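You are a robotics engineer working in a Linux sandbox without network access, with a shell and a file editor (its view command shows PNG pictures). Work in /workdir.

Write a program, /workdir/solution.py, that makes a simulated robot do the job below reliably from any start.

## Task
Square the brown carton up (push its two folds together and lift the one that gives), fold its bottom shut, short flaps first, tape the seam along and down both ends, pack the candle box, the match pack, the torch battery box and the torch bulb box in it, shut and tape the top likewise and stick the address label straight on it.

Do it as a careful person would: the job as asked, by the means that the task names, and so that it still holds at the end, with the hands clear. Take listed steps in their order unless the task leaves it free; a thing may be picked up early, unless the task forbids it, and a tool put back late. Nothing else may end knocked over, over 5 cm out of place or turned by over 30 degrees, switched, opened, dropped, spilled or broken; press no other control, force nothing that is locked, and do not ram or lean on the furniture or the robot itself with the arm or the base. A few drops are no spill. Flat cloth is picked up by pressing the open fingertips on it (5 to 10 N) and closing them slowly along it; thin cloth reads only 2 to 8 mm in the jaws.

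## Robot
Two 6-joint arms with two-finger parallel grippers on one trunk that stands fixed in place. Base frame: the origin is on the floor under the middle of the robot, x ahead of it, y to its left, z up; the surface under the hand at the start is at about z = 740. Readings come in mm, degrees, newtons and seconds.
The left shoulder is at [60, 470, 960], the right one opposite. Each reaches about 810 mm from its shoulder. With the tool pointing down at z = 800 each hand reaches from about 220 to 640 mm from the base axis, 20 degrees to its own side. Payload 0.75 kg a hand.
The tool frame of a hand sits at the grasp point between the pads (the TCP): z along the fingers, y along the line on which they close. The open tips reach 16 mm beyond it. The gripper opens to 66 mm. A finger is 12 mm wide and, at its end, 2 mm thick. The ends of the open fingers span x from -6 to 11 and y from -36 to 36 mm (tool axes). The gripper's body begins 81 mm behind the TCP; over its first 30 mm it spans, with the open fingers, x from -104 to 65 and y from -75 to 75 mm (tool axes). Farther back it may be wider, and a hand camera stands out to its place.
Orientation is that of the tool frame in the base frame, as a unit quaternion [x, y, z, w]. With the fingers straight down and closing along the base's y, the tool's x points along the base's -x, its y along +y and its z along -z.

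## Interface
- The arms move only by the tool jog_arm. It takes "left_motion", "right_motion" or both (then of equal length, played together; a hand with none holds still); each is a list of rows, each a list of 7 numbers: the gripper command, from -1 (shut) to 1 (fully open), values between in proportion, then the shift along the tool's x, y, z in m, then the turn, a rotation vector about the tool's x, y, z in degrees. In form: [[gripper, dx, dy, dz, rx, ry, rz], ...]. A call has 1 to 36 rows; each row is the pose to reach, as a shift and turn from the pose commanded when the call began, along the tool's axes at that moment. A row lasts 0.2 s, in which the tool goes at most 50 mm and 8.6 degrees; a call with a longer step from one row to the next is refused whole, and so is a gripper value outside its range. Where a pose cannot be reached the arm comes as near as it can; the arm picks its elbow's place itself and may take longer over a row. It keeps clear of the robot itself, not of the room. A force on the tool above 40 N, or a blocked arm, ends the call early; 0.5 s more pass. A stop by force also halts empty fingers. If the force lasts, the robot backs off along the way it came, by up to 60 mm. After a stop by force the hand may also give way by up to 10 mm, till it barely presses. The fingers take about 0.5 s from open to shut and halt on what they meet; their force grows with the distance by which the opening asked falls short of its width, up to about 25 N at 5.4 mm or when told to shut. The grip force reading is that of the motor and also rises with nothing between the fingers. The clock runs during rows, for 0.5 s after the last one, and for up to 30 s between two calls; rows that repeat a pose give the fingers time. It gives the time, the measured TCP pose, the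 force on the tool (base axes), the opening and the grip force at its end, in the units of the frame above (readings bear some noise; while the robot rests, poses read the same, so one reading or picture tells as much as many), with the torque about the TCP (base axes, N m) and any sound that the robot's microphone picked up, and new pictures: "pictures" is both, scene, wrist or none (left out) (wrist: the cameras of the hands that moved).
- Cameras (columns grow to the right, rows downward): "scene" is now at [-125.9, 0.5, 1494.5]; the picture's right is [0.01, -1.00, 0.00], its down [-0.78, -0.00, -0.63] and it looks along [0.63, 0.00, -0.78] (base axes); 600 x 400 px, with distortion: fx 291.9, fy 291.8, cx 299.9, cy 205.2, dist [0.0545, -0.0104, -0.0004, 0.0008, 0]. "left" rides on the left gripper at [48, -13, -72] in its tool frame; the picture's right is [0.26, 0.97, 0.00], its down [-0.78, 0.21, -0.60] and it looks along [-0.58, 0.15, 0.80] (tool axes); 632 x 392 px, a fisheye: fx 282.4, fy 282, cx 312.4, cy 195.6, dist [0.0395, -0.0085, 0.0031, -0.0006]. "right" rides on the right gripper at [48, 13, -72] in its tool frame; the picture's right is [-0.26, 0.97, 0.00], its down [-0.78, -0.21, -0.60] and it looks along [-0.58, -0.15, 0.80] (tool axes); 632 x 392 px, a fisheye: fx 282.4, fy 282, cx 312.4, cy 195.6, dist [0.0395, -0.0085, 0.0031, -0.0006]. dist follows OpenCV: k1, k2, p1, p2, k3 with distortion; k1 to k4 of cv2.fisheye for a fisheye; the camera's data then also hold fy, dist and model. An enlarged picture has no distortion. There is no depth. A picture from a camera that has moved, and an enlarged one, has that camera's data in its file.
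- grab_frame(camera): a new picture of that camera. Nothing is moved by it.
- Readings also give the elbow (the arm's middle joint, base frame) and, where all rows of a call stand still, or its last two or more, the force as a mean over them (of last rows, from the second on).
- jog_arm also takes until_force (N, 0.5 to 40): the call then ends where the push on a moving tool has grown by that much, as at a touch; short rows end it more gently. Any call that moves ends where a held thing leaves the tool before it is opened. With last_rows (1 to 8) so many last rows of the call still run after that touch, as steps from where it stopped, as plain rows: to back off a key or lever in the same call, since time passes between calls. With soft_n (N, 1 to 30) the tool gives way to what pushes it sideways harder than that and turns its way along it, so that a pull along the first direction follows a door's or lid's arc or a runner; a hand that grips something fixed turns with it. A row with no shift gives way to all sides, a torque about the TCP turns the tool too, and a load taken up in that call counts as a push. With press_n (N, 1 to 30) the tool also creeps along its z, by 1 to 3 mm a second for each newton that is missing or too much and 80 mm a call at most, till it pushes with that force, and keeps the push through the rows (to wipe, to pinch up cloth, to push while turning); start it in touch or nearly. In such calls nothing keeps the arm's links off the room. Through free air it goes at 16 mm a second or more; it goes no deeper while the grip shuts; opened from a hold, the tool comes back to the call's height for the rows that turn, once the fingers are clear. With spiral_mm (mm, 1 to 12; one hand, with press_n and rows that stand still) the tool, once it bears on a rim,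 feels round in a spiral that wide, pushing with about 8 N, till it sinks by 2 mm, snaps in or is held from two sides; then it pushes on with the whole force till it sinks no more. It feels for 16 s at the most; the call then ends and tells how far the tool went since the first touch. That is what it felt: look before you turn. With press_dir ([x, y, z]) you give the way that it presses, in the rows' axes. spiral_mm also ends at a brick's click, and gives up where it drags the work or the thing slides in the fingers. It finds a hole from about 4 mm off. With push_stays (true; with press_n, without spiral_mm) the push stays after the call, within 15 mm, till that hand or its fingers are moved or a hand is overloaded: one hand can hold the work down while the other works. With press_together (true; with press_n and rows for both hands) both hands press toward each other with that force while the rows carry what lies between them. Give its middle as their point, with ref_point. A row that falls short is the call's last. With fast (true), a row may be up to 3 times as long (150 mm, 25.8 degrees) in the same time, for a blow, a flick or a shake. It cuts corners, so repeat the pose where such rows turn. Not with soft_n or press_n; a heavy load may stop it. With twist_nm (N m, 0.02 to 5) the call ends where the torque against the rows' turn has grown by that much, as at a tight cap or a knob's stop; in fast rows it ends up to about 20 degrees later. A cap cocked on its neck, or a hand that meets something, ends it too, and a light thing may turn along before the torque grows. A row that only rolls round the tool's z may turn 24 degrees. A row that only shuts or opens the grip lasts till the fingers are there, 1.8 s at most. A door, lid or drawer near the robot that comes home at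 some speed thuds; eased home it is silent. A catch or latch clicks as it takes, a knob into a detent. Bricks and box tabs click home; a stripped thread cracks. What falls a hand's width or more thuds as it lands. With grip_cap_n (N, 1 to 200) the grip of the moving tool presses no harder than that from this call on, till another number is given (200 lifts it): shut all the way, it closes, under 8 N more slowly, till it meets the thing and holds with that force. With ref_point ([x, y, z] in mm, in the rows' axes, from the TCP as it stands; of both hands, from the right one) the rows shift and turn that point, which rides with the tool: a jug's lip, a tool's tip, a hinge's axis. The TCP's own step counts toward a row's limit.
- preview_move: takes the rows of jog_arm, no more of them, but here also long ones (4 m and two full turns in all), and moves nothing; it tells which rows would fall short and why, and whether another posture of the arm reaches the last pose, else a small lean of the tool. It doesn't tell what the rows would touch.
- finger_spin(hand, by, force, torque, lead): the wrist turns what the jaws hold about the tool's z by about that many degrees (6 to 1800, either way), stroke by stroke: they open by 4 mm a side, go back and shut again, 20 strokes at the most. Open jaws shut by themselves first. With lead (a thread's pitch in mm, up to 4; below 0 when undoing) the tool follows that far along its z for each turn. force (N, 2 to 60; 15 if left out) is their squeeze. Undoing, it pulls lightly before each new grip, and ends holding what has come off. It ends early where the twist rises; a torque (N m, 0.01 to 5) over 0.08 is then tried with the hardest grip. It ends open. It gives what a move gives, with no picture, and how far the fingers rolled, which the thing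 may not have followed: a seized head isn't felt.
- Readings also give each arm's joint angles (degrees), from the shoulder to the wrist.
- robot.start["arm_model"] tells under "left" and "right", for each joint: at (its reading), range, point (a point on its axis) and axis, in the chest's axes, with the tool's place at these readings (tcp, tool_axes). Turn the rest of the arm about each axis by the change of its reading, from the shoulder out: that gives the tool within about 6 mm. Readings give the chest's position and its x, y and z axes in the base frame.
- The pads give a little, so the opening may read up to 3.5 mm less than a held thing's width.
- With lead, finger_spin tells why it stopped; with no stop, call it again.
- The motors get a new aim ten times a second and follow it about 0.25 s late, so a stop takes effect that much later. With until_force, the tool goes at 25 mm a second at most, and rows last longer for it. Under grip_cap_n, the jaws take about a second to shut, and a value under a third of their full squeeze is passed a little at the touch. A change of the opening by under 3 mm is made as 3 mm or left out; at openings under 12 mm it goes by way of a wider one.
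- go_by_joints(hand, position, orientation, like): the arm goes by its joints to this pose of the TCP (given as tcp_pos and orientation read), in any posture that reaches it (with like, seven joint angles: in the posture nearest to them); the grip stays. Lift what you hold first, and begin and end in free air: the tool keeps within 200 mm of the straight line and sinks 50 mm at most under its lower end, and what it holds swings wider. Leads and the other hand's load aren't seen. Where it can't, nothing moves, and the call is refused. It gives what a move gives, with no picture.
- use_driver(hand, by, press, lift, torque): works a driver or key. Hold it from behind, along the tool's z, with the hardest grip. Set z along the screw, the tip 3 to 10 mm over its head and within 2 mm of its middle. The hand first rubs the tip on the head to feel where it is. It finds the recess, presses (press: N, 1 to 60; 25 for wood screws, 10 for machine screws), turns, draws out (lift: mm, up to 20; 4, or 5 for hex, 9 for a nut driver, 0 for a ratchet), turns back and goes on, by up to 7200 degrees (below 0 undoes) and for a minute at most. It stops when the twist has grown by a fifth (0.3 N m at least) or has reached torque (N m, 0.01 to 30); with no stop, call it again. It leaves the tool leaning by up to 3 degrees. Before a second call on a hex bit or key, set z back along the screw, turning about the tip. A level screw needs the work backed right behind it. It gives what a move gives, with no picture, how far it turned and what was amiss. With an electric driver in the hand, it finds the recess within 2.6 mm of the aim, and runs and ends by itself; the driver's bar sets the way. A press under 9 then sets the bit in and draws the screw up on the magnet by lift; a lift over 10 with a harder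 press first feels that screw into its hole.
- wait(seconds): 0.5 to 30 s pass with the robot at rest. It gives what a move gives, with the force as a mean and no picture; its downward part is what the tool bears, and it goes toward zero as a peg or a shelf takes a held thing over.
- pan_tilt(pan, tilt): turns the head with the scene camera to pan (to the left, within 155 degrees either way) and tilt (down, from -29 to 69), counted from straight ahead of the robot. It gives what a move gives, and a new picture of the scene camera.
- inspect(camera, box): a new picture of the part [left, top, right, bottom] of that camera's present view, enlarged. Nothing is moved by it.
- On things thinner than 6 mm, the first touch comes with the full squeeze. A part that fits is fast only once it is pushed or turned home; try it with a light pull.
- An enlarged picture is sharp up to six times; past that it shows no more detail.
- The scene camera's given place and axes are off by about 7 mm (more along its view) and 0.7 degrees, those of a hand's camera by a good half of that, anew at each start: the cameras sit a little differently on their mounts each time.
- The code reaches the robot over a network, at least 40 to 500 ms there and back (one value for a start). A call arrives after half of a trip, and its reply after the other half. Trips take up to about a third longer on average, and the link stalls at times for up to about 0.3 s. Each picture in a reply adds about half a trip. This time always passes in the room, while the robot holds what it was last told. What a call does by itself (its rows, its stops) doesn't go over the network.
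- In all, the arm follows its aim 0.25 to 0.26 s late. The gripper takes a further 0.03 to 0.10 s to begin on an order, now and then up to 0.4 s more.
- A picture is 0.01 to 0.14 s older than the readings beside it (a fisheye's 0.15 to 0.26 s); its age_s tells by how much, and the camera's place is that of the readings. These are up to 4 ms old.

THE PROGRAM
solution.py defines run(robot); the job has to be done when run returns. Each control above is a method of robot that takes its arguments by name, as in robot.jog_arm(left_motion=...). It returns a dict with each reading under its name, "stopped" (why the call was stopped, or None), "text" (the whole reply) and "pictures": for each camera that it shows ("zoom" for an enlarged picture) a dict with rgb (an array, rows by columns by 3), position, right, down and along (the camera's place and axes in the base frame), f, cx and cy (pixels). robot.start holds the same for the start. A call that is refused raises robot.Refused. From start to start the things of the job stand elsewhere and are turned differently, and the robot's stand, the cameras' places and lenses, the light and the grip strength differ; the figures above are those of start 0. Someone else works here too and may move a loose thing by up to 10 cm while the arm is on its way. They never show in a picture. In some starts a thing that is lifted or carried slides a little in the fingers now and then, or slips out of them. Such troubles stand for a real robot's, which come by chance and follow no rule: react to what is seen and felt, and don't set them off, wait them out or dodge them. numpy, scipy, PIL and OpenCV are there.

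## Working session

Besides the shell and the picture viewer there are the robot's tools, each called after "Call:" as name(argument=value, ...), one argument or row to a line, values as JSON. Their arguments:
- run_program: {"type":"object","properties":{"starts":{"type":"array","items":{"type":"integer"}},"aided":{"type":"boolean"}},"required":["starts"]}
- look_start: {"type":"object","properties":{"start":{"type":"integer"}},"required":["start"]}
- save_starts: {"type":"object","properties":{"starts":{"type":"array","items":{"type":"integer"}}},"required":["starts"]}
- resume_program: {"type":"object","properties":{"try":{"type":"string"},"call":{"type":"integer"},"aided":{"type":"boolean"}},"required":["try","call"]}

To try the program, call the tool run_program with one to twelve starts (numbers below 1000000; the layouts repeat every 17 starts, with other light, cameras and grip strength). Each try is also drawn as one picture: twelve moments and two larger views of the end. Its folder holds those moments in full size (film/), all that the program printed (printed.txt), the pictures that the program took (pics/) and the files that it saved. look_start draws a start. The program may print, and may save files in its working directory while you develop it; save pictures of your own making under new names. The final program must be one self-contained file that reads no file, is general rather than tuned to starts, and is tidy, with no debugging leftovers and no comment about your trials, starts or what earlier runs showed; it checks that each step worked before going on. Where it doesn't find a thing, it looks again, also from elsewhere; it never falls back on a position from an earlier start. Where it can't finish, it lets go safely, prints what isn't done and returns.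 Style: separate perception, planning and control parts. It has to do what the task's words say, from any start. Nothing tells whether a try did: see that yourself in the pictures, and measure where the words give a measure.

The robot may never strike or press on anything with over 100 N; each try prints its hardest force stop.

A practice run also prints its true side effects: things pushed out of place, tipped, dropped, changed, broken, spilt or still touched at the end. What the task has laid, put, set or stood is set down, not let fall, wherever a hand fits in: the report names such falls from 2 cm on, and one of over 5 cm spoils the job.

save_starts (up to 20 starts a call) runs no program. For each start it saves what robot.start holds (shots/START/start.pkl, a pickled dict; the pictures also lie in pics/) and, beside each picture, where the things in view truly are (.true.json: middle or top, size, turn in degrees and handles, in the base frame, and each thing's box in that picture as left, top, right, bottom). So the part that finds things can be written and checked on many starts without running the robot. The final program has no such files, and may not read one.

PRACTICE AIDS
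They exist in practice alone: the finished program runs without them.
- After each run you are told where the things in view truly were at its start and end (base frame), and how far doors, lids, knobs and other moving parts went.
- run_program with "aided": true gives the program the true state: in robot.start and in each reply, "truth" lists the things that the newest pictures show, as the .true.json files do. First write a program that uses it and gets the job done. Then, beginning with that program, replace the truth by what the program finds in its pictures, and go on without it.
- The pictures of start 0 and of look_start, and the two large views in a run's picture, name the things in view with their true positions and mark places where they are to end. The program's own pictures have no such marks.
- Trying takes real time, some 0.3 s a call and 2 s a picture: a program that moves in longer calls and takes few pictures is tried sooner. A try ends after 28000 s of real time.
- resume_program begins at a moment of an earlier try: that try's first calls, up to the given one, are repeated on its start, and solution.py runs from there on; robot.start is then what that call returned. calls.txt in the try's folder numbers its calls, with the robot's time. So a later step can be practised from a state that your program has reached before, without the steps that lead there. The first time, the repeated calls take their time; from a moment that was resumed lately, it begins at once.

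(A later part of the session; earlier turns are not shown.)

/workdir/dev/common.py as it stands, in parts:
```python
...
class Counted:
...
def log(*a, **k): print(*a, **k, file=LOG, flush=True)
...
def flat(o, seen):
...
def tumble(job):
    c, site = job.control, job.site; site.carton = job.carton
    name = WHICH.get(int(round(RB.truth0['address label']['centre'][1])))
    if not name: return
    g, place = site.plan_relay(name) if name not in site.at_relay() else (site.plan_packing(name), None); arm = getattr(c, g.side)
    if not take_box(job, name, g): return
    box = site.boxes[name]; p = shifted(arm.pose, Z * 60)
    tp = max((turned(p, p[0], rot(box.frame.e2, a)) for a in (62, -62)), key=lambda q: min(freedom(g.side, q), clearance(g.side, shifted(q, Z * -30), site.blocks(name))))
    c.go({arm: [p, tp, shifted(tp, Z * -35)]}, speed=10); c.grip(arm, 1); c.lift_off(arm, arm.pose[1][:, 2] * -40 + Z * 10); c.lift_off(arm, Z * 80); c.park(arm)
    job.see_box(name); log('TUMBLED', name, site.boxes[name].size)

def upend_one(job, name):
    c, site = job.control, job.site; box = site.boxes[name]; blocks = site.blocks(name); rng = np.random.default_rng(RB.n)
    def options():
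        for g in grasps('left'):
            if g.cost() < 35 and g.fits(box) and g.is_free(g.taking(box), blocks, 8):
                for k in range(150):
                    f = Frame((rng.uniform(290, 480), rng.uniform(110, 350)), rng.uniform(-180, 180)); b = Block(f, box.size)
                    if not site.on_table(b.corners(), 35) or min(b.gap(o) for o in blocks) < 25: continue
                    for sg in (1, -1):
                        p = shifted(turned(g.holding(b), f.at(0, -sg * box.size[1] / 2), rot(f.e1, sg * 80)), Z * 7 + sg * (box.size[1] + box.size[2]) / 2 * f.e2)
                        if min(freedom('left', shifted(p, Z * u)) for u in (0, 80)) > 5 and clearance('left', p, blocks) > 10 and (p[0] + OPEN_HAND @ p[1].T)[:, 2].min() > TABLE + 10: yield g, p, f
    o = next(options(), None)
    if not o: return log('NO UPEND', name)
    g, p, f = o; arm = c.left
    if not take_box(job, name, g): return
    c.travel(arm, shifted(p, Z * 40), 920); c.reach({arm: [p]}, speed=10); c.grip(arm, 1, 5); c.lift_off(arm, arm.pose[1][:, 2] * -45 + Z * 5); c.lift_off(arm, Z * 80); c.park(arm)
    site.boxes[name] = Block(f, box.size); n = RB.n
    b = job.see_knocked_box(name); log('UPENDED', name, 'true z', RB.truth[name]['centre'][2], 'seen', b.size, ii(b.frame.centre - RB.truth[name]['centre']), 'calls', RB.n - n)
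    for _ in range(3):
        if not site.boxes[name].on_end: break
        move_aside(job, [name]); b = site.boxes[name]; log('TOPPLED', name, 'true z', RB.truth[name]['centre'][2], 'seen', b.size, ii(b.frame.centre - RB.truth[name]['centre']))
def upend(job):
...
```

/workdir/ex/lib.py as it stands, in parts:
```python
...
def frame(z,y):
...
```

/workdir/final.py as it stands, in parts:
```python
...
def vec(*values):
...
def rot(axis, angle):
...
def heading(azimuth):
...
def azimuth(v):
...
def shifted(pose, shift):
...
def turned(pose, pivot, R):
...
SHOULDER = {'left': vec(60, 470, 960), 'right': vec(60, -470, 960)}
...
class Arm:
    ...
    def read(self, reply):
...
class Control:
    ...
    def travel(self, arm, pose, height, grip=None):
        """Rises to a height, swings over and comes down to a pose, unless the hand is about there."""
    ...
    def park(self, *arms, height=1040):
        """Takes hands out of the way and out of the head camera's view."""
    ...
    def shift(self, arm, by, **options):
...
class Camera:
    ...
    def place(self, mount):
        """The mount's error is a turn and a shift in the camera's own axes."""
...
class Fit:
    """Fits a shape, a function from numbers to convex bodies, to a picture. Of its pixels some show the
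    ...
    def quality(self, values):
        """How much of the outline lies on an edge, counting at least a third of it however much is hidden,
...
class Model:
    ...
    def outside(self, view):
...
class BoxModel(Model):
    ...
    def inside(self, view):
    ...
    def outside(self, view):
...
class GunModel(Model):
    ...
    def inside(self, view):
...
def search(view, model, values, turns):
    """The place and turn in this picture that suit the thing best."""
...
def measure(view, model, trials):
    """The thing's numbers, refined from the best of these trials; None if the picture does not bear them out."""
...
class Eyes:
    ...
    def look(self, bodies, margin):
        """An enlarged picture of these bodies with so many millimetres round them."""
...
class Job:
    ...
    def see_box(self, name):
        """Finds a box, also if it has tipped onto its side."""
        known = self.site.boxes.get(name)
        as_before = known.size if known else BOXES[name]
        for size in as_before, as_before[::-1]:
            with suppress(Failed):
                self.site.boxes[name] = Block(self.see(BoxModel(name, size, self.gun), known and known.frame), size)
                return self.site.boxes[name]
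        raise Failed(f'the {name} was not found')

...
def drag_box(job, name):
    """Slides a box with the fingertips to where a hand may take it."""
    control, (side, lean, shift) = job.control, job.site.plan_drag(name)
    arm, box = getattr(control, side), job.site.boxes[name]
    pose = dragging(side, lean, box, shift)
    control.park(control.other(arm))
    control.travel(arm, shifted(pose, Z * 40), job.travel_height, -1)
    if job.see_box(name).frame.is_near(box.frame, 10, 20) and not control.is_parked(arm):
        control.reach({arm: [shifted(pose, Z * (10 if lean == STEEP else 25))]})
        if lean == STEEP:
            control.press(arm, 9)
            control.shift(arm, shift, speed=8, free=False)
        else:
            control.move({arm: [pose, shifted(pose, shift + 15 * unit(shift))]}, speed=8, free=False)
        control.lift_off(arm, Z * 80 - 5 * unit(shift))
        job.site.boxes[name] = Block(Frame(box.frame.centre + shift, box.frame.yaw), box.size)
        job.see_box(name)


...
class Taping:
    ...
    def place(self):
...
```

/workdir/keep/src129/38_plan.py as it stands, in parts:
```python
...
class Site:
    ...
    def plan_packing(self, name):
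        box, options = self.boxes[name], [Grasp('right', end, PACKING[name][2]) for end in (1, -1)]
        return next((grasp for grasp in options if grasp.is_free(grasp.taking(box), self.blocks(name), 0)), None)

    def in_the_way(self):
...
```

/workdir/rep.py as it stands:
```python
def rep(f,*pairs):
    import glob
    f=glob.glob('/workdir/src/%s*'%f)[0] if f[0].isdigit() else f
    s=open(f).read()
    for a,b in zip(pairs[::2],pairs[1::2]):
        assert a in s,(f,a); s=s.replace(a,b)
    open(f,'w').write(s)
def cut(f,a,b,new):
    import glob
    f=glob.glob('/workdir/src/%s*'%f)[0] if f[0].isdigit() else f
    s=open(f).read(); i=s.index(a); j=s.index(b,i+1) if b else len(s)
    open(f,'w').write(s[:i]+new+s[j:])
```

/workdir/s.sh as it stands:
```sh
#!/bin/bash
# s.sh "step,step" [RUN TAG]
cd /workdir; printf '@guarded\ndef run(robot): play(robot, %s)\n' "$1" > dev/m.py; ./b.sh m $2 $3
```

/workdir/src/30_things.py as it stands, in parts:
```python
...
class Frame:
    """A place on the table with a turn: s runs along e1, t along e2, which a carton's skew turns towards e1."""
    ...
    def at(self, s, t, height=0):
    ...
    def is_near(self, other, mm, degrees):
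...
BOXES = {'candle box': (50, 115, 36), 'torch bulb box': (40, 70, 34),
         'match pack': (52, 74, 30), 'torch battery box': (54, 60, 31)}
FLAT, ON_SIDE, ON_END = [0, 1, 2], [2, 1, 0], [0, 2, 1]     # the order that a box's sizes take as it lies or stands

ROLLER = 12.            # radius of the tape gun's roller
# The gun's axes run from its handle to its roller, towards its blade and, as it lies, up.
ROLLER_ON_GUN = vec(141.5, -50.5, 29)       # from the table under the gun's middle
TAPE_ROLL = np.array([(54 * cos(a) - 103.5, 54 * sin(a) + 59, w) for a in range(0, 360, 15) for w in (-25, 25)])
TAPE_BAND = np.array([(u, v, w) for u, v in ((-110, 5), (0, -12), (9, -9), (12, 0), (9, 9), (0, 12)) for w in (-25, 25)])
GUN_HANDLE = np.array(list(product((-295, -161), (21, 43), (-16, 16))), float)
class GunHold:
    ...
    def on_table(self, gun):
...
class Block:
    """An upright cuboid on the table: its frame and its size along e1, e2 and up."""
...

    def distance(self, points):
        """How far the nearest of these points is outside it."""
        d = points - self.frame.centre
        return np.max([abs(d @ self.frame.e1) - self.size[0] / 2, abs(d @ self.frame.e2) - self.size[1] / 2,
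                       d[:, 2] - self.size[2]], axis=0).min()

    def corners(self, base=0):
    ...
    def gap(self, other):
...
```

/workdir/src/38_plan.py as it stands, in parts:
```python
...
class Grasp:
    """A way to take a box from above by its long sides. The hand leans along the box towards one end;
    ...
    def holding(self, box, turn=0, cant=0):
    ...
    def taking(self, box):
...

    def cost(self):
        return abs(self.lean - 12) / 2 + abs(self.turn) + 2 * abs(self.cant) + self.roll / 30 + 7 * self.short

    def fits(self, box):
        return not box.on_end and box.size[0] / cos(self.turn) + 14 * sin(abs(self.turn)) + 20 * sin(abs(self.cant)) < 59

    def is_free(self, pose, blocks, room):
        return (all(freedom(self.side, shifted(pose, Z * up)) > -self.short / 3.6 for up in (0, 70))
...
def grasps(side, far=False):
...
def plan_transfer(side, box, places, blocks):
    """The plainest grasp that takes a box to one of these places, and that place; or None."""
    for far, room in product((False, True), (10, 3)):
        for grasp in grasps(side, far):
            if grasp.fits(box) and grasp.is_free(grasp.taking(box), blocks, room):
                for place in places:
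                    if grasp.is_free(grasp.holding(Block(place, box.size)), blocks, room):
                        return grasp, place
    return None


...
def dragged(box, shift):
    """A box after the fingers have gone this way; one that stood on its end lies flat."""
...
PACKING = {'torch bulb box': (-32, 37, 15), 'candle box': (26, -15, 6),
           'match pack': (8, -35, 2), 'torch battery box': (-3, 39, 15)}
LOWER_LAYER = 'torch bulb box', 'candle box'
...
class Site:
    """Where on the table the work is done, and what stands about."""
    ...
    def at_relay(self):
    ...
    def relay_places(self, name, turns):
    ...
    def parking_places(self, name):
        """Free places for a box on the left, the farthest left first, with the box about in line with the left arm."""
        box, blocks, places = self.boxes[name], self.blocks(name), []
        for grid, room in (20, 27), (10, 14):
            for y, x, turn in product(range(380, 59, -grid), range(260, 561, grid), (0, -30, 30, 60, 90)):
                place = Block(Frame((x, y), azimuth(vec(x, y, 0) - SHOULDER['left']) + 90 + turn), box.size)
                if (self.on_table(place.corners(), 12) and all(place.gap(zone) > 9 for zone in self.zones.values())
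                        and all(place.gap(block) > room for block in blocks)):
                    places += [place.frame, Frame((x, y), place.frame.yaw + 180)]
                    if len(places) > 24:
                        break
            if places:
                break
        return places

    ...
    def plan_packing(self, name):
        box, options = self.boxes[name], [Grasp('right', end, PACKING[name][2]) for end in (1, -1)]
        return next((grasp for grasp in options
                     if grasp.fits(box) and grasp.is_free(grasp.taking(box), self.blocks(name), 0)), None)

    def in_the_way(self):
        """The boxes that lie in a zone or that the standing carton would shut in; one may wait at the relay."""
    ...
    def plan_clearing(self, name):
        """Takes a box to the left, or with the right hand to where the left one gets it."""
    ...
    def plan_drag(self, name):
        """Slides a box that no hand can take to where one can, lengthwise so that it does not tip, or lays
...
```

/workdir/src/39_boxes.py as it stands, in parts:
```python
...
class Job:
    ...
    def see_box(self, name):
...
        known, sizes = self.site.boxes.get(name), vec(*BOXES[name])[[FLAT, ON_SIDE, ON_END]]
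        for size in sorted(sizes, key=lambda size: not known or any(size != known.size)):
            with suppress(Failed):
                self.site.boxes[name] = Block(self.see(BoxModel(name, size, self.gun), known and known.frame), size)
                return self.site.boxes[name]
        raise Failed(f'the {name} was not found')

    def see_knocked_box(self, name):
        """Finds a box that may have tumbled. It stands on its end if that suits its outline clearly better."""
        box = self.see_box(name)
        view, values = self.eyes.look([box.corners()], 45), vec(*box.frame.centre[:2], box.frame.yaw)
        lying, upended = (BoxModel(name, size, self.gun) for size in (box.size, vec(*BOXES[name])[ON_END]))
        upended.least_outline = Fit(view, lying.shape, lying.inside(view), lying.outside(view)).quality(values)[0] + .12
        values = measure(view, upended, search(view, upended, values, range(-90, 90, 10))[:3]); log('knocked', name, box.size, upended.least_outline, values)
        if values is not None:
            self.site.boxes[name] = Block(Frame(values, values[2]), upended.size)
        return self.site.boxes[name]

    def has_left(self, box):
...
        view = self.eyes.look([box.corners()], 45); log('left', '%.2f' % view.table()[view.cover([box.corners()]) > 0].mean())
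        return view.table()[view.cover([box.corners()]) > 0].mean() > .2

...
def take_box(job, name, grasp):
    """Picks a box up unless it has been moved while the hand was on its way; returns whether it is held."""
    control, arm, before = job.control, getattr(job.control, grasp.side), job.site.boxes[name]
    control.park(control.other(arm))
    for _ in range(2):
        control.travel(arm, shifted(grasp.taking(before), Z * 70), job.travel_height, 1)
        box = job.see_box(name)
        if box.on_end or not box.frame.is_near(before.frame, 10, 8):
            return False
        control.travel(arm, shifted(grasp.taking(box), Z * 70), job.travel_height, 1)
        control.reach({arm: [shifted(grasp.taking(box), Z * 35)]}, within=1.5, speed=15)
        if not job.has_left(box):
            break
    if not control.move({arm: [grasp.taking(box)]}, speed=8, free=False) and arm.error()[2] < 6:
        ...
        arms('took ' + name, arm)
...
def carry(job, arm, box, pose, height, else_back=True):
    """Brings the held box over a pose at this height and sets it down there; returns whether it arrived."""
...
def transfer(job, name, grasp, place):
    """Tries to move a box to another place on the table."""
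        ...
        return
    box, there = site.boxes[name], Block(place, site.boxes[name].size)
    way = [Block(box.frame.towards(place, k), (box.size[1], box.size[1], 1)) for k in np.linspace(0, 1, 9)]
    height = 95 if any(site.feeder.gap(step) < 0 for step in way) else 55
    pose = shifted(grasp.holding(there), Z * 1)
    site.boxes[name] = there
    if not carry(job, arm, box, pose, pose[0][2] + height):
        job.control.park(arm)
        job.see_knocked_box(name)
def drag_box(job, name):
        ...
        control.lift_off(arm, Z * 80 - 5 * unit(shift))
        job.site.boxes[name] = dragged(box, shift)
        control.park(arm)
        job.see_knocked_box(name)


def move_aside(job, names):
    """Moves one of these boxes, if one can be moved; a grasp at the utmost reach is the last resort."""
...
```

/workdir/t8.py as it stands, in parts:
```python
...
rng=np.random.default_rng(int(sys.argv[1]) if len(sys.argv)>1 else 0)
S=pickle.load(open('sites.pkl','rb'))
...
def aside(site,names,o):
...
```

```bash
cd /workdir && for s in 92 88 90 94; do echo == $s; sed -n '/== surveyed/,$p' runs/133_start$s/log.txt | grep -E -B3 "UPENDED|TOPPLED|FAIL|OOPS|NO UP" | grep -v "^--" | cut -c1-170; grep -h "^left" runs/133_start$s/log.txt | tr '\n' ' '; echo; done
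```

```text
== 92
   #95 see torch battery box (393,215,93) q0.81 0.02 | (388,215,770) 3.0 t90
   #96 see torch battery box (389,213,3) q0.96 0.01 | (388,215,770) 3.0 t90
knocked torch battery box [31. 60. 54.] 0.9621052631578948 None
UPENDED torch battery box true z 770.0 seen [31. 60. 54.] (5,0,-30) calls 20
NO UPEND match pack
NO UPEND torch bulb box
left 0.00 
== 88
   #90 see torch battery box (329,201,251) q0.69 0.06 | (334,196,770) -19.0 t90
   #91 see torch battery box (327,198,161) q1.00 0.02 | (334,196,770) -19.0 t90
knocked torch battery box [31. 60. 54.] 0.8200000000000001 [327.3 197.9 161.1]
UPENDED torch battery box true z 770.0 seen [54. 31. 60.] (-7,2,-30) calls 20
   #130 see torch battery box (311,155,155) q1.00 0.02 | (317,153,770) -25.0 t90
   #131 see torch battery box (310,155,155) q1.00 0.02 | (317,153,770) -25.0 t90
knocked torch battery box [54. 31. 60.] 1.12 None
TOPPLED torch battery box true z 770.0 seen [54. 31. 60.] (-6,2,-30)
   #156 see torch battery box (293,118,238) q0.61 0.07 | (297,113,770) -31.0 t90
   #157 see torch battery box (291,115,149) q1.00 0.02 | (297,113,770) -31.0 t90
knocked torch battery box [31. 60. 54.] 0.7563636363636365 [290.8 114.8 149.1]
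TOPPLED torch battery box true z 770.0 seen [54. 31. 60.] (-6,2,-30)
   #159 see torch battery box (293,116,157) q0.12 0.01 | (297,113,770) -31.0 t90
   #161 see torch battery box (438,97,149) q0.00 0.00 | (297,113,770) -31.0 t90
   #165 see torch battery box (291,115,148) q1.00 0.01 | (297,113,770) -31.0 t90
TOPPLED torch battery box true z 770.0 seen [54. 31. 60.] (-6,2,-30)
NO UPEND match pack
   #188 see torch bulb box (442,255,-84) q0.66 0.12 | (434,247,775) -7.0 t90
   #190 see torch bulb box (427,250,-3) q0.96 0.05 | (434,247,775) -7.0 t90
knocked torch bulb box [40. 70. 34.] 0.5919101123595505 [426.8 249.6  -3.3]
UPENDED torch bulb box true z 775.0 seen [40. 34. 70.] (-7,3,-35) calls 12
OOPS #190 the torch bulb box cannot be moved out of the way < move_aside:1562 < upend_one:2812 < upend:2814 < attempt:2611
NO UPEND torch battery box
NO UPEND match pack
NO UPEND torch bulb box
NO UPEND candle box
left 0.00 left 0.17 
== 90
   #90 see torch battery box (392,300,98) q0.98 0.02 | (386,296,770) -174.0 t90
   #91 see torch battery box (390,299,-173) q0.98 0.01 | (386,296,770) -174.0 t90
knocked torch battery box [31. 60. 54.] 1.08875 None
UPENDED torch battery box true z 770.0 seen [31. 60. 54.] (6,4,-30) calls 20
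   #137 see match pack (356,132,138) q1.00 0.01 | (353,130,777) -43.0 t90
   #138 see match pack (356,132,138) q1.00 0.00 | (353,130,777) -43.0 t90
knocked match pack [52. 30. 74.] 1.10989898989899 None
UPENDED match pack true z 777.0 seen [52. 30. 74.] (3,2,-37) calls 34
   #145 see match pack (319,91,138) q1.00 0.00 | (316,89,755) -42.0 t180
   #146 see match pack (304,87,56) q0.50 0.02 | (316,89,755) -42.0 t180
knocked match pack [52. 74. 30.] 1.12 None
TOPPLED match pack true z 755.0 seen [52. 74. 30.] (3,2,-15)
NO UPEND torch bulb box
   #192 see candle box (455,227,-40) q1.00 0.00 | (452,226,797) 141.0 t90
   #193 see candle box (455,227,-40) q1.00 0.00 | (452,226,797) 141.0 t90
knocked candle box [ 50.  36. 115.] 1.1119354838709676 None
UPENDED candle box true z 797.0 seen [ 50.  36. 115.] (3,1,-57) calls 34
   #200 see candle box (505,288,-40) q0.99 0.00 | (501,286,758) 141.0 t180
   #201 see candle box (472,265,-104) q0.16 0.23 | (501,286,758) 141.0 t180
knocked candle box [ 50. 115.  36.] 1.095609756097561 None
TOPPLED candle box true z 758.0 seen [ 50. 115.  36.] (4,2,-18)
left 0.01 left 0.02 left 0.02 
== 94
   #91 see torch battery box (326,235,255) q0.67 0.07 | (327,228,770) -13.0 t90
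   #92 see torch battery box (325,232,167) q0.82 0.01 | (327,228,770) -13.0 t90
knocked torch battery box [31. 60. 54.] 0.8085245901639344 [325.  231.6 167.1]
UPENDED torch battery box true z 770.0 seen [54. 31. 60.] (-2,4,-30) calls 20
   #94 see torch battery box (325,231,167) q0.39 0.01 | (327,228,770) -13.0 t90
   #96 see torch battery box (327,235,179) q0.45 0.00 | (327,228,770) -13.0 t90
   #100 see torch battery box (325,232,167) q0.82 0.01 | (327,228,770) -13.0 t90
TOPPLED torch battery box true z 770.0 seen [54. 31. 60.] (-2,4,-30)
   #102 see torch battery box (325,231,168) q0.42 0.01 | (327,228,770) -13.0 t90
   #104 see torch battery box (327,234,177) q0.42 0.00 | (327,228,770) -13.0 t90
   #108 see torch battery box (325,232,167) q0.80 0.01 | (327,228,770) -13.0 t90
TOPPLED torch battery box true z 770.0 seen [54. 31. 60.] (-2,4,-30)
   #110 see torch battery box (325,231,168) q0.39 0.01 | (327,228,770) -13.0 t90
   #112 see torch battery box (328,236,180) q0.39 0.00 | (327,228,770) -13.0 t90
   #116 see torch battery box (325,232,167) q0.83 0.01 | (327,228,770) -13.0 t90
TOPPLED torch battery box true z 770.0 seen [54. 31. 60.] (-2,4,-30)
   #149 see match pack (471,262,-71) q0.96 0.02 | (464,252,777) -166.0 t90
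   #150 see match pack (461,257,-165) q0.96 0.02 | (464,252,777) -166.0 t90
knocked match pack [30. 74. 52.] 1.0783333333333334 None
UPENDED match pack true z 777.0 seen [30. 74. 52.] (7,10,-37) calls 20
NO UPEND torch bulb box
left 0.00
#157 took candle box l p(360,-82,767) e(0,0,0) F(-6,20,5) w51.0
  !#158 stopped in row 6 (left hand): the held thing left the tool; the commanded pose is now the measured one []
OOPS #159 a move was cut short: stopped in row 6 (left hand): the held thing left the tool; the commanded pose is now th < travel:398 < upend_one:2807 < upend:2814 < atte
NO UPEND torch battery box
   #179 see match pack (435,185,143) q1.00 0.01 | (437,182,766) -35.0 t90
   #180 see match pack (426,184,70) q0.38 0.14 | (437,182,766) -35.0 t90
knocked match pack [30. 74. 52.] 1.12 None
UPENDED match pack true z 766.0 seen [30. 74. 52.] (-2,3,-26) calls 2
NO UPEND torch bulb box
   #235 see candle box (373,119,49) q0.92 0.03 | (374,116,797) 50.0 t90
   #236 see candle box (373,119,49) q0.93 0.02 | (374,116,797) 50.0 t90
knocked candle box [ 50.  36. 115.] 1.0513725490196077 None
UPENDED candle box true z 797.0 seen [ 50.  36. 115.] (-1,3,-57) calls 34
OOPS #236 the candle box cannot be moved out of the way < move_aside:1562 < upend_one:2812 < upend:2814 < attempt:2611
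NO UPEND torch battery box
   #285 see match pack (414,235,-117) q0.97 0.01 | (417,231,777) 63.0 t90
   #286 see match pack (414,235,62) q0.98 0.01 | (417,231,777) 63.0 t90
knocked match pack [52. 30. 74.] 1.0991666666666666 None
UPENDED match pack true z 777.0 seen [52. 30. 74.] (-3,4,-37) calls 36
   #293 see match pack (464,210,64) q0.97 0.00 | (466,206,755) 63.0 t0
   #294 see match pack (442,200,151) q0.38 0.10 | (466,206,755) 63.0 t0
knocked match pack [52. 74. 30.] 1.0811650485436892 None
TOPPLED match pack true z 755.0 seen [52. 74. 30.] (-2,4,-15)
NO UPEND torch bulb box
NO UPEND candle box
left 0.03 left 0.02 left 0.00 left 0.04 left 0.00 left 0.01 
```

```bash
cd /workdir && cat t8.py | cut -c1-240
```

```text
exec(open('k.py').read())
import time,sys,pickle
rng=np.random.default_rng(int(sys.argv[1]) if len(sys.argv)>1 else 0)
S=pickle.load(open('sites.pkl','rb'))
def nm(k): return k.split()[-2][:4]
def aside(site,names,o):
    k=next((k for k in names if site.plan_clearing(k) and not site.plan_clearing(k)[0].short),None)
    if k is None and not any(k not in site.at_relay() and site.plan_drag(k) for k in names): k=next((k for k in names if site.plan_clearing(k)),None)
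    if k is None:
        k=next((k for k in names if k not in site.at_relay() and site.plan_drag(k)),None)
        if k is None: o.append('STUCK %s'%[(nm(k),site.boxes[k].frame.centre[:2].round(),round(site.boxes[k].frame.yaw)) for k in names]); return False
        sd,ln,sh=site.plan_drag(k); site.boxes[k].frame.centre+=sh; o.append('DRAG %s %s%s'%(nm(k),sd[0]+str(ln),sh[:2].round())); return True
    g,pl=site.plan_clearing(k); site.boxes[k]=Block(pl,BOXES[k]); o.append('%s:%s%d/%d/%d>%d,%d'%(nm(k),g.side[0],g.lean,g.turn,g.cant,*pl.centre[:2])); return True
import os
def someone(site,k,o):
    for _ in range(50):
        b=site.boxes[k]; nb=Block(Frame(b.frame.centre+heading(rng.uniform(0,360))*rng.uniform(50,100),b.frame.yaw),b.size)
        if site.on_table(nb.corners(),5) and all(nb.gap(x)>8 for x in site.blocks(k)): site.boxes[k]=nb; o.append('MOVED %s%s'%(nm(k),nb.frame.centre[:2].round())); return
M=os.environ.get('M','')
for n in ([int(a) for a in sys.argv[2:]] or range(17)):
    table,T=S[n]; L=T['address label']; F=Frame(L['centre'],L['yaw']); t0=time.time()
    site=Site(np.float32(table),Block(Frame(F.at(0,14),F.yaw),(122,146,76)))
    for k in BOXES:
        if k in T: site.boxes[k]=Block(Frame(T[k]['centre']+rng.normal(0,2,3),T[k]['yaw']),BOXES[k])
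    o=['e%d n%d'%(site.edge,len(site.boxes))]
    if M=='1': someone(site,rng.choice(list(BOXES)),o)
    for _ in range(12):
        names=sorted(site.in_the_way(),key=lambda k:-site.boxes[k].frame.centre[1])
        if not names or not aside(site,names,o): break
    else: o.append('ENDLESS')
    mk=rng.choice(list(BOXES)); mi=rng.integers(2); o.append('|'); site.carton=Frame(site.work.centre+rng.normal(0,5,3),site.work.yaw+rng.normal(0,2))
    for k in sorted(PACKING,key=lambda k:(k not in LOWER_LAYER,k not in site.at_relay())):
        if k not in site.boxes: continue
        for _ in range(7):
            if M=='2' and k==mk and _==mi: someone(site,k,o)
            if site.plan_packing(k): break
            p=site.plan_relay(k)
            if p: site.boxes[k]=Block(Frame(p[1].centre+rng.normal(0,2,3),p[1].yaw),BOXES[k]); o.append(nm(k))
            elif not aside(site,[k],o): break
        else: o.append('NORIGHT')
        del site.boxes[k]
    print(n,' '.join(o),'%.0fs'%(time.time()-t0),flush=True)
```

```bash
cd /workdir && cat > t35.py <<'E'
src=open('t8.py').read()
exec(src[:src.index("M=os.environ")])
def setting(g,box,place):
    pose=g.holding(Block(place,box.size))
    return shifted(turned(pose,place.at(0,0,box.size[2]/2),rot(place.e1,-g.end*85)),Z*((box.size[1]-box.size[2])/2+3))
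def regrasp(site,k):
    box,blocks=site.boxes[k],site.blocks(k)
    for side,places in (('left',site.relay_places(k,(0,-10,10))+site.parking_places(k)),('right',site.relay_places(k,(0,-20,20,-45,45,90)))):
        for g in grasps(side):
            if g.roll and g.lean>=32 and g.fits(Block(box.frame,BOXES[k])) and g.is_free(g.taking(box),blocks,3):
                for p in places:
                    if g.is_free(setting(g,box,p),blocks,3): return 1
    return 0
def test(site,k):
    b=site.boxes[k]
    for _ in range(50):
        nb=Block(Frame(b.frame.centre+heading(rng.uniform(0,360))*rng.uniform(0,60),b.frame.yaw+rng.normal(0,25)),b.size[ON_END])
        if site.on_table(nb.corners(),5) and all(nb.gap(x)>8 for x in site.blocks(k)): break
    site.boxes[k]=nb; r=int(site.plan_drag(k) is not None),regrasp(site,k); site.boxes[k]=b; return r
R={0:[],1:[],2:[]}
for n in range(17):
    table,T=S[n]; L=T['address label']; F=Frame(L['centre'],L['yaw'])
    site=Site(np.float32(table),Block(Frame(F.at(0,14),F.yaw),(122,146,76)))
    for k in BOXES:
        if k in T: site.boxes[k]=Block(Frame(T[k]['centre'],T[k]['yaw']),BOXES[k])
    for _ in range(12):
        names=sorted(site.in_the_way(),key=lambda k:-site.boxes[k].frame.centre[1])
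        if names: R[0].append(test(site,names[0]))
        if not names or not aside(site,names,[]): break
    site.carton=site.work
    for k in sorted(PACKING,key=lambda k:(k not in LOWER_LAYER,k not in site.at_relay())):
        if k not in site.boxes: continue
        R[1].append(test(site,k)); site.boxes[k]=Block(site.relay[k],BOXES[k]); R[2].append(test(site,k)); del site.boxes[k]
for k,r in R.items(): r=np.array(r); print(k,len(r),r.mean(0).round(2).tolist(),r.max(1).mean().round(2))
g=Grasp('left',1,42,180); b=Block(Frame((400,200),0),(52,30,74)); print(g.holding(b),setting(g,b,b.frame))
E
time python3 t35.py 1
```

```text
0 49 [0.86, 0.96] 1.0
1 68 [0.72, 0.99] 1.0
2 68 [0.9, 1.0] 1.0
(array([400. , 188.8, 800.7]), array([[-0. ,  1. ,  0. ],
       [ 0.7,  0. ,  0.7],
       [ 0.7,  0. , -0.7]])) (array([400. , 222.7, 771.3]), array([[-0. ,  1. ,  0. ],
       [ 0.7,  0. , -0.7],
       [-0.7, -0. , -0.7]]))
real	1m7.039s
user	1m7.144s
sys	0m0.040s
```

```bash
cd /workdir && cp keep/src129/38_plan.py src/38_plan.py && cat > /tmp/e.py <<'E'
from rep import *
rep('30',"""    def distance(self, points):
        \"\"\"How far the nearest""","""    def laid(self, place):
        return Block(place, self.size[ON_END if self.on_end else FLAT])

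    def distance(self, points):
        \"\"\"How far the nearest""")
rep('38',"""    def fits(self, box):
        return box.size[0]""","""    def fits(self, box):
        if box.on_end and not (self.roll and self.lean > 30):       # else the hand could not lay it flat
            return False
        return box.size[0]""",
"""    def cost(self):
        return abs(self.lean - 12)""","""    def setting(self, box, place):
        \"\"\"The hand as it sets a box down; one that stood on its end is laid flat.\"\"\"
        pose = self.holding(Block(place, box.size))
        if box.on_end:
            pose = turned(pose, place.at(0, 0, box.size[2] / 2), rot(place.e1, -85 * self.end))
            pose = shifted(pose, Z * (3 - (box.size[2] - box.size[1]) / 2))
        return pose

    def cost(self):
        return abs(self.lean - 12)""",
"""grasp.is_free(grasp.holding(Block(place, box.size)), blocks, room)""","""grasp.is_free(grasp.setting(box, place), blocks, room)""",
"""place = Block(Frame((x, y), azimuth(vec(x, y, 0) - SHOULDER['left']) + 90 + turn), box.size)""",
"""place = box.laid(Frame((x, y), azimuth(vec(x, y, 0) - SHOULDER['left']) + 90 + turn))""",
"""        return next((grasp for grasp in options if grasp.is_free(grasp.taking(box), self.blocks(name), 0)), None)
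""","""        return next((grasp for grasp in options
                     if grasp.fits(box) and grasp.is_free(grasp.taking(box), self.blocks(name), 0)), None)
""")
cut('39',"    def see_knocked_box(self, name):","    def has_left(self, box):","""    def see_knocked_box(self, name):
        \"\"\"Finds a box that may have tumbled; it rests on another face if that suits its outline clearly better.\"\"\"
        box = self.see_box(name)
        view = self.eyes.look([box.corners()], 45)
        model, values = BoxModel(name, box.size, self.gun), vec(*box.frame.centre[:2], box.frame.yaw)
        for other in [BoxModel(name, size, self.gun) for size in ways_to_rest(name)]:
            other.least_outline = Fit(view, model.shape, model.inside(view), model.outside(view)).quality(values)[0] + .1
            better = measure(view, other, search(view, other, values, range(-90, 90, 10))[:3])
            if better is not None:
                model, values = other, better
        self.site.boxes[name] = Block(Frame(values, values[2]), model.size); log('knocked', name, box.size, model.size)
        return self.site.boxes[name]

""")
rep('39',"""        known, sizes = self.site.boxes.get(name), vec(*BOXES[name])[[FLAT, ON_SIDE, ON_END]]
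        for size in sorted(sizes, key""","""        known = self.site.boxes.get(name)
        for size in sorted(ways_to_rest(name), key""",
"if box.on_end or not box.frame.is_near(before.frame, 10, 8):","if not (box.frame.is_near(before.frame, 10, 8) and grasp.fits(box)):",
"""        job.site.boxes[name] = dragged(box, shift)
        control.park(arm)
        job.see_knocked_box(name)
""","""        job.site.boxes[name] = Block(Frame(box.frame.centre + shift, box.frame.yaw), box.size)
        job.see_box(name)
""",
"""    box, there = site.boxes[name], Block(place, site.boxes[name].size)
""","""    box = site.boxes[name]
""",
"""    height = 95 if any(site.feeder.gap(step) < 0 for step in way) else 55
    pose = shifted(grasp.holding(there), Z * 1)
    site.boxes[name] = there
    if not carry(job, arm, box, pose, pose[0][2] + height):
""","""    lift = 96 if any(site.feeder.gap(step) < 0 for step in way) else 56
    site.boxes[name] = box.laid(place)
    if not carry(job, arm, box, shifted(grasp.setting(box, place), Z * 1), grasp.holding(box)[0][2] + lift):
""")
rep('30',"""# the order that a box's sizes take as it lies or stands
""","""# the order that a box's sizes take as it lies or stands


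def ways_to_rest(name):
    return vec(*BOXES[name])[[FLAT, ON_SIDE, ON_END]]

""")
E
PYTHONPATH=. python3 /tmp/e.py; diff -r keep/src129 src | cut -c1-170; python3 - <<'E'
import re
s=open('/workdir/dev/common.py').read()
s=s.replace("c.travel(arm, shifted(p, Z * 40), 920)","c.shift(arm, Z * 40, speed=10); c.travel(arm, shifted(p, Z * 40), 920)").replace("in range(150):","in range(60):").replace("< 25: continue","< 15: continue")
s=s.replace("    o = next(options(), None)\n","    o = next(options(), None)\n    if not o and site.plan_clearing(name):\n        transfer(job, name, *site.plan_clearing(name)); box = site.boxes[name]; o = next(options(), None)\n")
s=s.replace("        move_aside(job, [name]); b = site.boxes[name]; log('TOPPLED'","        move_aside(job, [name]); c.park(c.left, c.right); b = job.see_box(name); log('TOPPLED'")
open('/workdir/dev/common.py','w').write(s)
E
./s.sh upend
```

```text
diff -r keep/src129/30_things.py src/30_things.py
49a50,54
> FLAT, ON_SIDE, ON_END = [0, 1, 2], [2, 1, 0], [0, 2, 1]     # the order that a box's sizes take as it lies or stands
> 
> 
> def ways_to_rest(name):
>     return vec(*BOXES[name])[[FLAT, ON_SIDE, ON_END]]
78c83,86
<         self.frame, self.size = frame, vec(*size)
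---
>         self.frame, self.size, self.on_end = frame, vec(*size), size[2] > size[1]
> 
>     def laid(self, place):
>         return Block(place, self.size[ON_END if self.on_end else FLAT])
diff -r keep/src129/38_plan.py src/38_plan.py
42a43,50
>     def setting(self, box, place):
>         """The hand as it sets a box down; one that stood on its end is laid flat."""
>         pose = self.holding(Block(place, box.size))
>         if box.on_end:
>             pose = turned(pose, place.at(0, 0, box.size[2] / 2), rot(place.e1, -85 * self.end))
>             pose = shifted(pose, Z * (3 - (box.size[2] - box.size[1]) / 2))
>         return pose
> 
46a55,56
>         if box.on_end and not (self.roll and self.lean > 30):       # else the hand could not lay it flat
>             return False
66c76
<                     if grasp.is_free(grasp.holding(Block(place, box.size)), blocks, room):
---
>                     if grasp.is_free(grasp.setting(box, place), blocks, room):
169c179
<                 place = Block(Frame((x, y), azimuth(vec(x, y, 0) - SHOULDER['left']) + 90 + turn), box.size)
---
>                 place = box.laid(Frame((x, y), azimuth(vec(x, y, 0) - SHOULDER['left']) + 90 + turn))
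185c195,196
<         return next((grasp for grasp in options if grasp.is_free(grasp.taking(box), self.blocks(name), 0)), None)
---
>         return next((grasp for grasp in options
>                      if grasp.fits(box) and grasp.is_free(grasp.taking(box), self.blocks(name), 0)), None)
diff -r keep/src129/39_boxes.py src/39_boxes.py
28c28
<         """Finds a box, also if it has tipped onto its side."""
---
>         """Finds a box, also if it has tipped over."""
30,31c30
<         as_before = known.size if known else BOXES[name]
<         for size in as_before, as_before[::-1]:
---
>         for size in sorted(ways_to_rest(name), key=lambda size: not known or any(size != known.size)):
36a36,53
>     def see_knocked_box(self, name):
>         """Finds a box that may have tumbled; it rests on another face if that suits its outline clearly better."""
>         box = self.see_box(name)
>         view = self.eyes.look([box.corners()], 45)
>         model, values = BoxModel(name, box.size, self.gun), vec(*box.frame.centre[:2], box.frame.yaw)
>         for other in [BoxModel(name, size, self.gun) for size in ways_to_rest(name)]:
>             other.least_outline = Fit(view, model.shape, model.inside(view), model.outside(view)).quality(values)[0] + .1
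>             better = measure(view, other, search(view, other, values, range(-90, 90, 10))[:3])
>             if better is not None:
>                 model, values = other, better
>         self.site.boxes[name] = Block(Frame(values, values[2]), model.size); log('knocked', name, box.size, model.size)
>         return self.site.boxes[name]
> 
>     def has_left(self, box):
>         """Whether the table shows where a box was just seen."""
>         view = self.eyes.look([box.corners()], 45); log('left', '%.2f' % view.table()[view.cover([box.corners()]) > 0].mean())
>         return view.table()[view.cover([box.corners()]) > 0].mean() > .2
> 
97,102c114,122
<     control.travel(arm, shifted(grasp.taking(before), Z * 70), job.travel_height, 1)
<     box = job.see_box(name)
<     if not box.frame.is_near(before.frame, 10, 8):
<         return False
<     control.travel(arm, shifted(grasp.taking(box), Z * 70), job.travel_height, 1)
<     control.reach({arm: [shifted(grasp.taking(box), Z * 35)]}, within=1.5, speed=15)
---
>     for _ in range(2):
>         control.travel(arm, shifted(grasp.taking(before), Z * 70), job.travel_height, 1)
>         box = job.see_box(name)
>         if not (box.frame.is_near(before.frame, 10, 8) and grasp.fits(box)):
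>             return False
>         control.travel(arm, shifted(grasp.taking(box), Z * 70), job.travel_height, 1)
>         control.reach({arm: [shifted(grasp.taking(box), Z * 35)]}, within=1.5, speed=15)
>         if not job.has_left(box):
>             break
109,110c129,130
<         if holds(arm, Block(box.frame, box.size[::-1])):        # it lies on its side
<             job.site.boxes[name] = Block(box.frame, box.size[::-1])
---
>         if holds(arm, Block(box.frame, box.size[ON_SIDE])):
>             job.site.boxes[name] = Block(box.frame, box.size[ON_SIDE])
114c134
<     job.see_box(name)
---
>     job.see_knocked_box(name)
145c165
<     box, there = site.boxes[name], Block(place, site.boxes[name].size)
---
>     box = site.boxes[name]
147,150c167,169
<     height = 95 if any(site.feeder.gap(step) < 0 for step in way) else 55
<     pose = shifted(grasp.holding(there), Z * 1)
<     site.boxes[name] = there
<     if not carry(job, arm, box, pose, pose[0][2] + height):
---
>     lift = 96 if any(site.feeder.gap(step) < 0 for step in way) else 56
>     site.boxes[name] = box.laid(place)
>     if not carry(job, arm, box, shifted(grasp.setting(box, place), Z * 1), grasp.holding(box)[0][2] + lift):
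152c171
<         job.see_box(name)
---
>         job.see_knocked_box(name)
212c231
<         return arrived or Block(carton, (2 * HALF_LONG, 2 * HALF_WIDE, UPRIGHT)).gap(job.see_box(name)) < -15
---
>         return arrived or Block(carton, (2 * HALF_LONG, 2 * HALF_WIDE, UPRIGHT)).gap(job.see_knocked_box(name)) < -15
```

Call:
run_program(
  starts=[88,90,94],
  aided=true,
)

```text
start 88: the program ran to its end; ended at 486 s after 297 calls; force stops 2, the hardest at 106 N; side effects: gp cells is still touched; gp candles is still touched; picture: runs/134_start88/film.png
truly, at the start (base frame, mm): brown carton middle [440.0, -270.0, 742.0], turned -90.0 degrees; candle box middle [497.0, -68.0, 758.0], turned -76.0 degrees; brown carton inside top [395.0, -270.0, 823.0], turned -90.0 degrees; match pack middle [437.0, 113.0, 755.0], turned 179.0 degrees; torch battery box middle [341.0, 155.0, 755.0], turned 71.0 degrees; torch bulb box middle [322.0, -9.0, 757.0], turned -62.0 degrees; address label middle [535.0, 50.0, 815.0], turned -90.0 degrees; brown carton back wall middle [440.0, -430.0, 751.0], turned to 178.0 degrees (shut 90.0, open 0.0); brown carton back bottom flap middle [349.0, -430.0, 751.0], turned to 0.0 degrees (shut 90.0, open 0.0); brown carton back top flap middle [531.0, -430.0, 751.0], turned to 0.0 degrees (shut 90.0, open 0.0); label feeder middle [561.0, 50.0, 777.0], turned -90.0 degrees; brown carton left wall middle [440.0, -235.0, 748.0], turned to 2.0 degrees (shut 90.0, open 0.0); brown carton front bottom flap middle [349.0, -270.0, 742.0], turned to 0.0 degrees (shut 90.0, open 0.0); brown carton front top flap middle [531.0, -270.0, 742.0], turned to 0.0 degrees (shut 90.0, open 0.0); brown carton left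 bottom flap middle [353.0, -235.0, 748.0], turned to 0.0 degrees (shut 90.0, open 0.0); brown carton left top flap middle [527.0, -235.0, 748.0], turned to 0.0 degrees (shut 90.0, open 0.0)
truly, at the end (base frame, mm): 
truly, parts that move: brown carton back wall turns from 90 (shut) to 0 (open) degrees: 178 at the start, 178 to 178 on the way, 178 at the end; brown carton back bottom flap turns from 90 (shut) to 0 (open) degrees: 0 at the start, 0 to 0 on the way, 0 at the end; brown carton back top flap turns from 90 (shut) to 0 (open) degrees: 0 at the start, 0 to 0 on the way, 0 at the end; brown carton left wall turns from 90 (shut) to 0 (open) degrees: 2 at the start, 2 to 2 on the way, 2 at the end; brown carton front bottom flap turns from 90 (shut) to 0 (open) degrees: 0 at the start, 0 to 0 on the way, 0 at the end; brown carton front top flap turns from 90 (shut) to 0 (open) degrees: 0 at the start, 0 to 0 on the way, 0 at the end; brown carton left bottom flap turns from 90 (shut) to 0 (open) degrees: 0 at the start, 0 to 0 on the way, 0 at the end; brown carton left top flap turns from 90 (shut) to 0 (open) degrees: 0 at the start, 0 to 0 on the way, 0 at the end
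Trying the step upend again because a move was cut short: out of reach.
Trying the step upend again because an arm did not get to its place.

start 90: the program ran to its end; ended at 451 s after 337 calls; force stops 6, the hardest at 49 N; side effects: candle box was let fall 3 cm into its place; picture: runs/134_start90/film.png
truly, at the start (base frame, mm): candle box middle [348.0, -15.0, 758.0], turned 25.0 degrees; brown carton inside top [422.0, -233.0, 823.0], turned -89.0 degrees; match pack middle [288.0, 164.0, 755.0], turned -177.0 degrees; torch battery box middle [387.0, 97.0, 755.0], turned 178.0 degrees; torch bulb box middle [458.0, -49.0, 757.0], turned -45.0 degrees; address label middle [506.0, 84.0, 815.0], turned -74.0 degrees; brown carton left bottom flap middle [379.0, -199.0, 748.0], turned to 0.0 degrees (shut 90.0, open 0.0); brown carton front bottom flap middle [375.0, -234.0, 742.0], turned to 0.0 degrees (shut 90.0, open 0.0); brown carton left wall middle [466.0, -198.0, 748.0], turned to 2.0 degrees (shut 90.0, open 0.0); label feeder middle [531.0, 91.0, 777.0], turned -74.0 degrees; brown carton back bottom flap middle [377.0, -394.0, 751.0], turned to 0.0 degrees (shut 90.0, open 0.0); brown carton left top flap middle [554.0, -197.0, 748.0], turned to 0.0 degrees (shut 90.0, open 0.0); brown carton front top flap middle [558.0, -232.0, 742.0], turned to 0.0 degrees (shut 90.0, open 0.0); brown carton back wall middle [469.0, -393.0, 751.0], turned to 178.0 degrees (shut 90.0, open 0.0)
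truly, at the end (base frame, mm): candle box middle [298.0, 255.0, 758.0], turned 163.0 degrees; brown carton inside top [422.0, -233.0, 823.0], turned -89.0 degrees; match pack middle [341.0, 152.0, 777.0], turned -116.0 degrees; torch battery box middle [337.0, 350.0, 770.0], turned 114.0 degrees; torch bulb box middle [462.0, -53.0, 757.0], turned -49.0 degrees; address label middle [506.0, 84.0, 815.0], turned -74.0 degrees; red tape gun middle [425.0, -583.0, 769.0], turned 20.0 degrees; brown carton back bottom flap middle [377.0, -394.0, 751.0], turned to 0.0 degrees (shut 90.0, open 0.0); brown carton back wall middle [469.0, -393.0, 751.0], turned to 178.0 degrees (shut 90.0, open 0.0); brown carton back top flap middle [560.0, -392.0, 751.0], turned to 0.0 degrees (shut 90.0, open 0.0); brown carton front bottom flap middle [375.0, -234.0, 742.0], turned to 0.0 degrees (shut 90.0, open 0.0); brown carton left bottom flap middle [379.0, -199.0, 748.0], turned to 0.0 degrees (shut 90.0, open 0.0); label feeder middle [531.0, 91.0, 777.0], turned -74.0 degrees
truly, parts that move: brown carton left bottom flap turns from 90 (shut) to 0 (open) degrees: 0 at the start, 0 to 0 on the way, 0 at the end; brown carton front bottom flap turns from 90 (shut) to 0 (open) degrees: 0 at the start, 0 to 0 on the way, 0 at the end; brown carton left wall turns from 90 (shut) to 0 (open) degrees: 2 at the start, 2 to 2 on the way, 2 at the end; brown carton back bottom flap turns from 90 (shut) to 0 (open) degrees: 0 at the start, 0 to 0 on the way, 0 at the end; brown carton left top flap turns from 90 (shut) to 0 (open) degrees: 0 at the start, 0 to 0 on the way, 0 at the end; brown carton front top flap turns from 90 (shut) to 0 (open) degrees: 0 at the start, 0 to 0 on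 the way, 0 at the end; brown carton back wall turns from 90 (shut) to 0 (open) degrees: 178 at the start, 178 to 178 on the way, 178 at the end; brown carton back top flap turns from 90 (shut) to 0 (open) degrees: 0 at the start, 0 to 0 on the way, 0 at the end

start 94: the program ran to its end; ended at 391 s after 250 calls; force stops 0; side effects: none; picture: runs/134_start94/film.png
truly, at the start (base frame, mm): brown carton middle [440.0, -270.0, 742.0], turned -90.0 degrees; candle box middle [365.0, -85.0, 758.0], turned -88.0 degrees; brown carton inside top [395.0, -270.0, 823.0], turned -90.0 degrees; match pack middle [333.0, 119.0, 755.0], turned 178.0 degrees; torch battery box middle [444.0, 150.0, 755.0], turned 180.0 degrees; torch bulb box middle [498.0, -119.0, 757.0], turned 83.0 degrees; address label middle [535.0, 50.0, 815.0], turned -90.0 degrees; brown carton back wall middle [440.0, -430.0, 751.0], turned to 178.0 degrees (shut 90.0, open 0.0); brown carton back top flap middle [531.0, -430.0, 751.0], turned to 0.0 degrees (shut 90.0, open 0.0); brown carton back bottom flap middle [349.0, -430.0, 751.0], turned to 0.0 degrees (shut 90.0, open 0.0); brown carton front top flap middle [531.0, -270.0, 742.0], turned to 0.0 degrees (shut 90.0, open 0.0); brown carton left wall middle [440.0, -235.0, 748.0], turned to 2.0 degrees (shut 90.0, open 0.0); brown carton front bottom flap middle [349.0, -270.0, 742.0], turned to 0.0 degrees (shut 90.0, open 0.0); brown carton left top flap middle [527.0, -235.0, 748.0], turned to 0.0 degrees (shut 90.0, open 0.0); brown carton left bottom flap middle [353.0, -235.0, 748.0], turned to 0.0 degrees (shut 90.0, open 0.0); red tape gun middle [454.0, -663.0, 769.0], turned 5.0 degrees
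truly, at the end (base frame, mm): 
truly, parts that move: brown carton back wall turns from 90 (shut) to 0 (open) degrees: 178 at the start, 178 to 178 on the way, 178 at the end; brown carton back top flap turns from 90 (shut) to 0 (open) degrees: 0 at the start, 0 to 0 on the way, 0 at the end; brown carton back bottom flap turns from 90 (shut) to 0 (open) degrees: 0 at the start, 0 to 0 on the way, 0 at the end; brown carton front top flap turns from 90 (shut) to 0 (open) degrees: 0 at the start, 0 to 0 on the way, 0 at the end; brown carton left wall turns from 90 (shut) to 0 (open) degrees: 2 at the start, 2 to 2 on the way, 2 at the end; brown carton front bottom flap turns from 90 (shut) to 0 (open) degrees: 0 at the start, 0 to 0 on the way, 0 at the end; brown carton left top flap turns from 90 (shut) to 0 (open) degrees: 0 at the start, 0 to 0 on the way, 0 at the end; brown carton left bottom flap turns from 90 (shut) to 0 (open) degrees: 0 at the start, 0 to 0 on the way, 0 at the end
```

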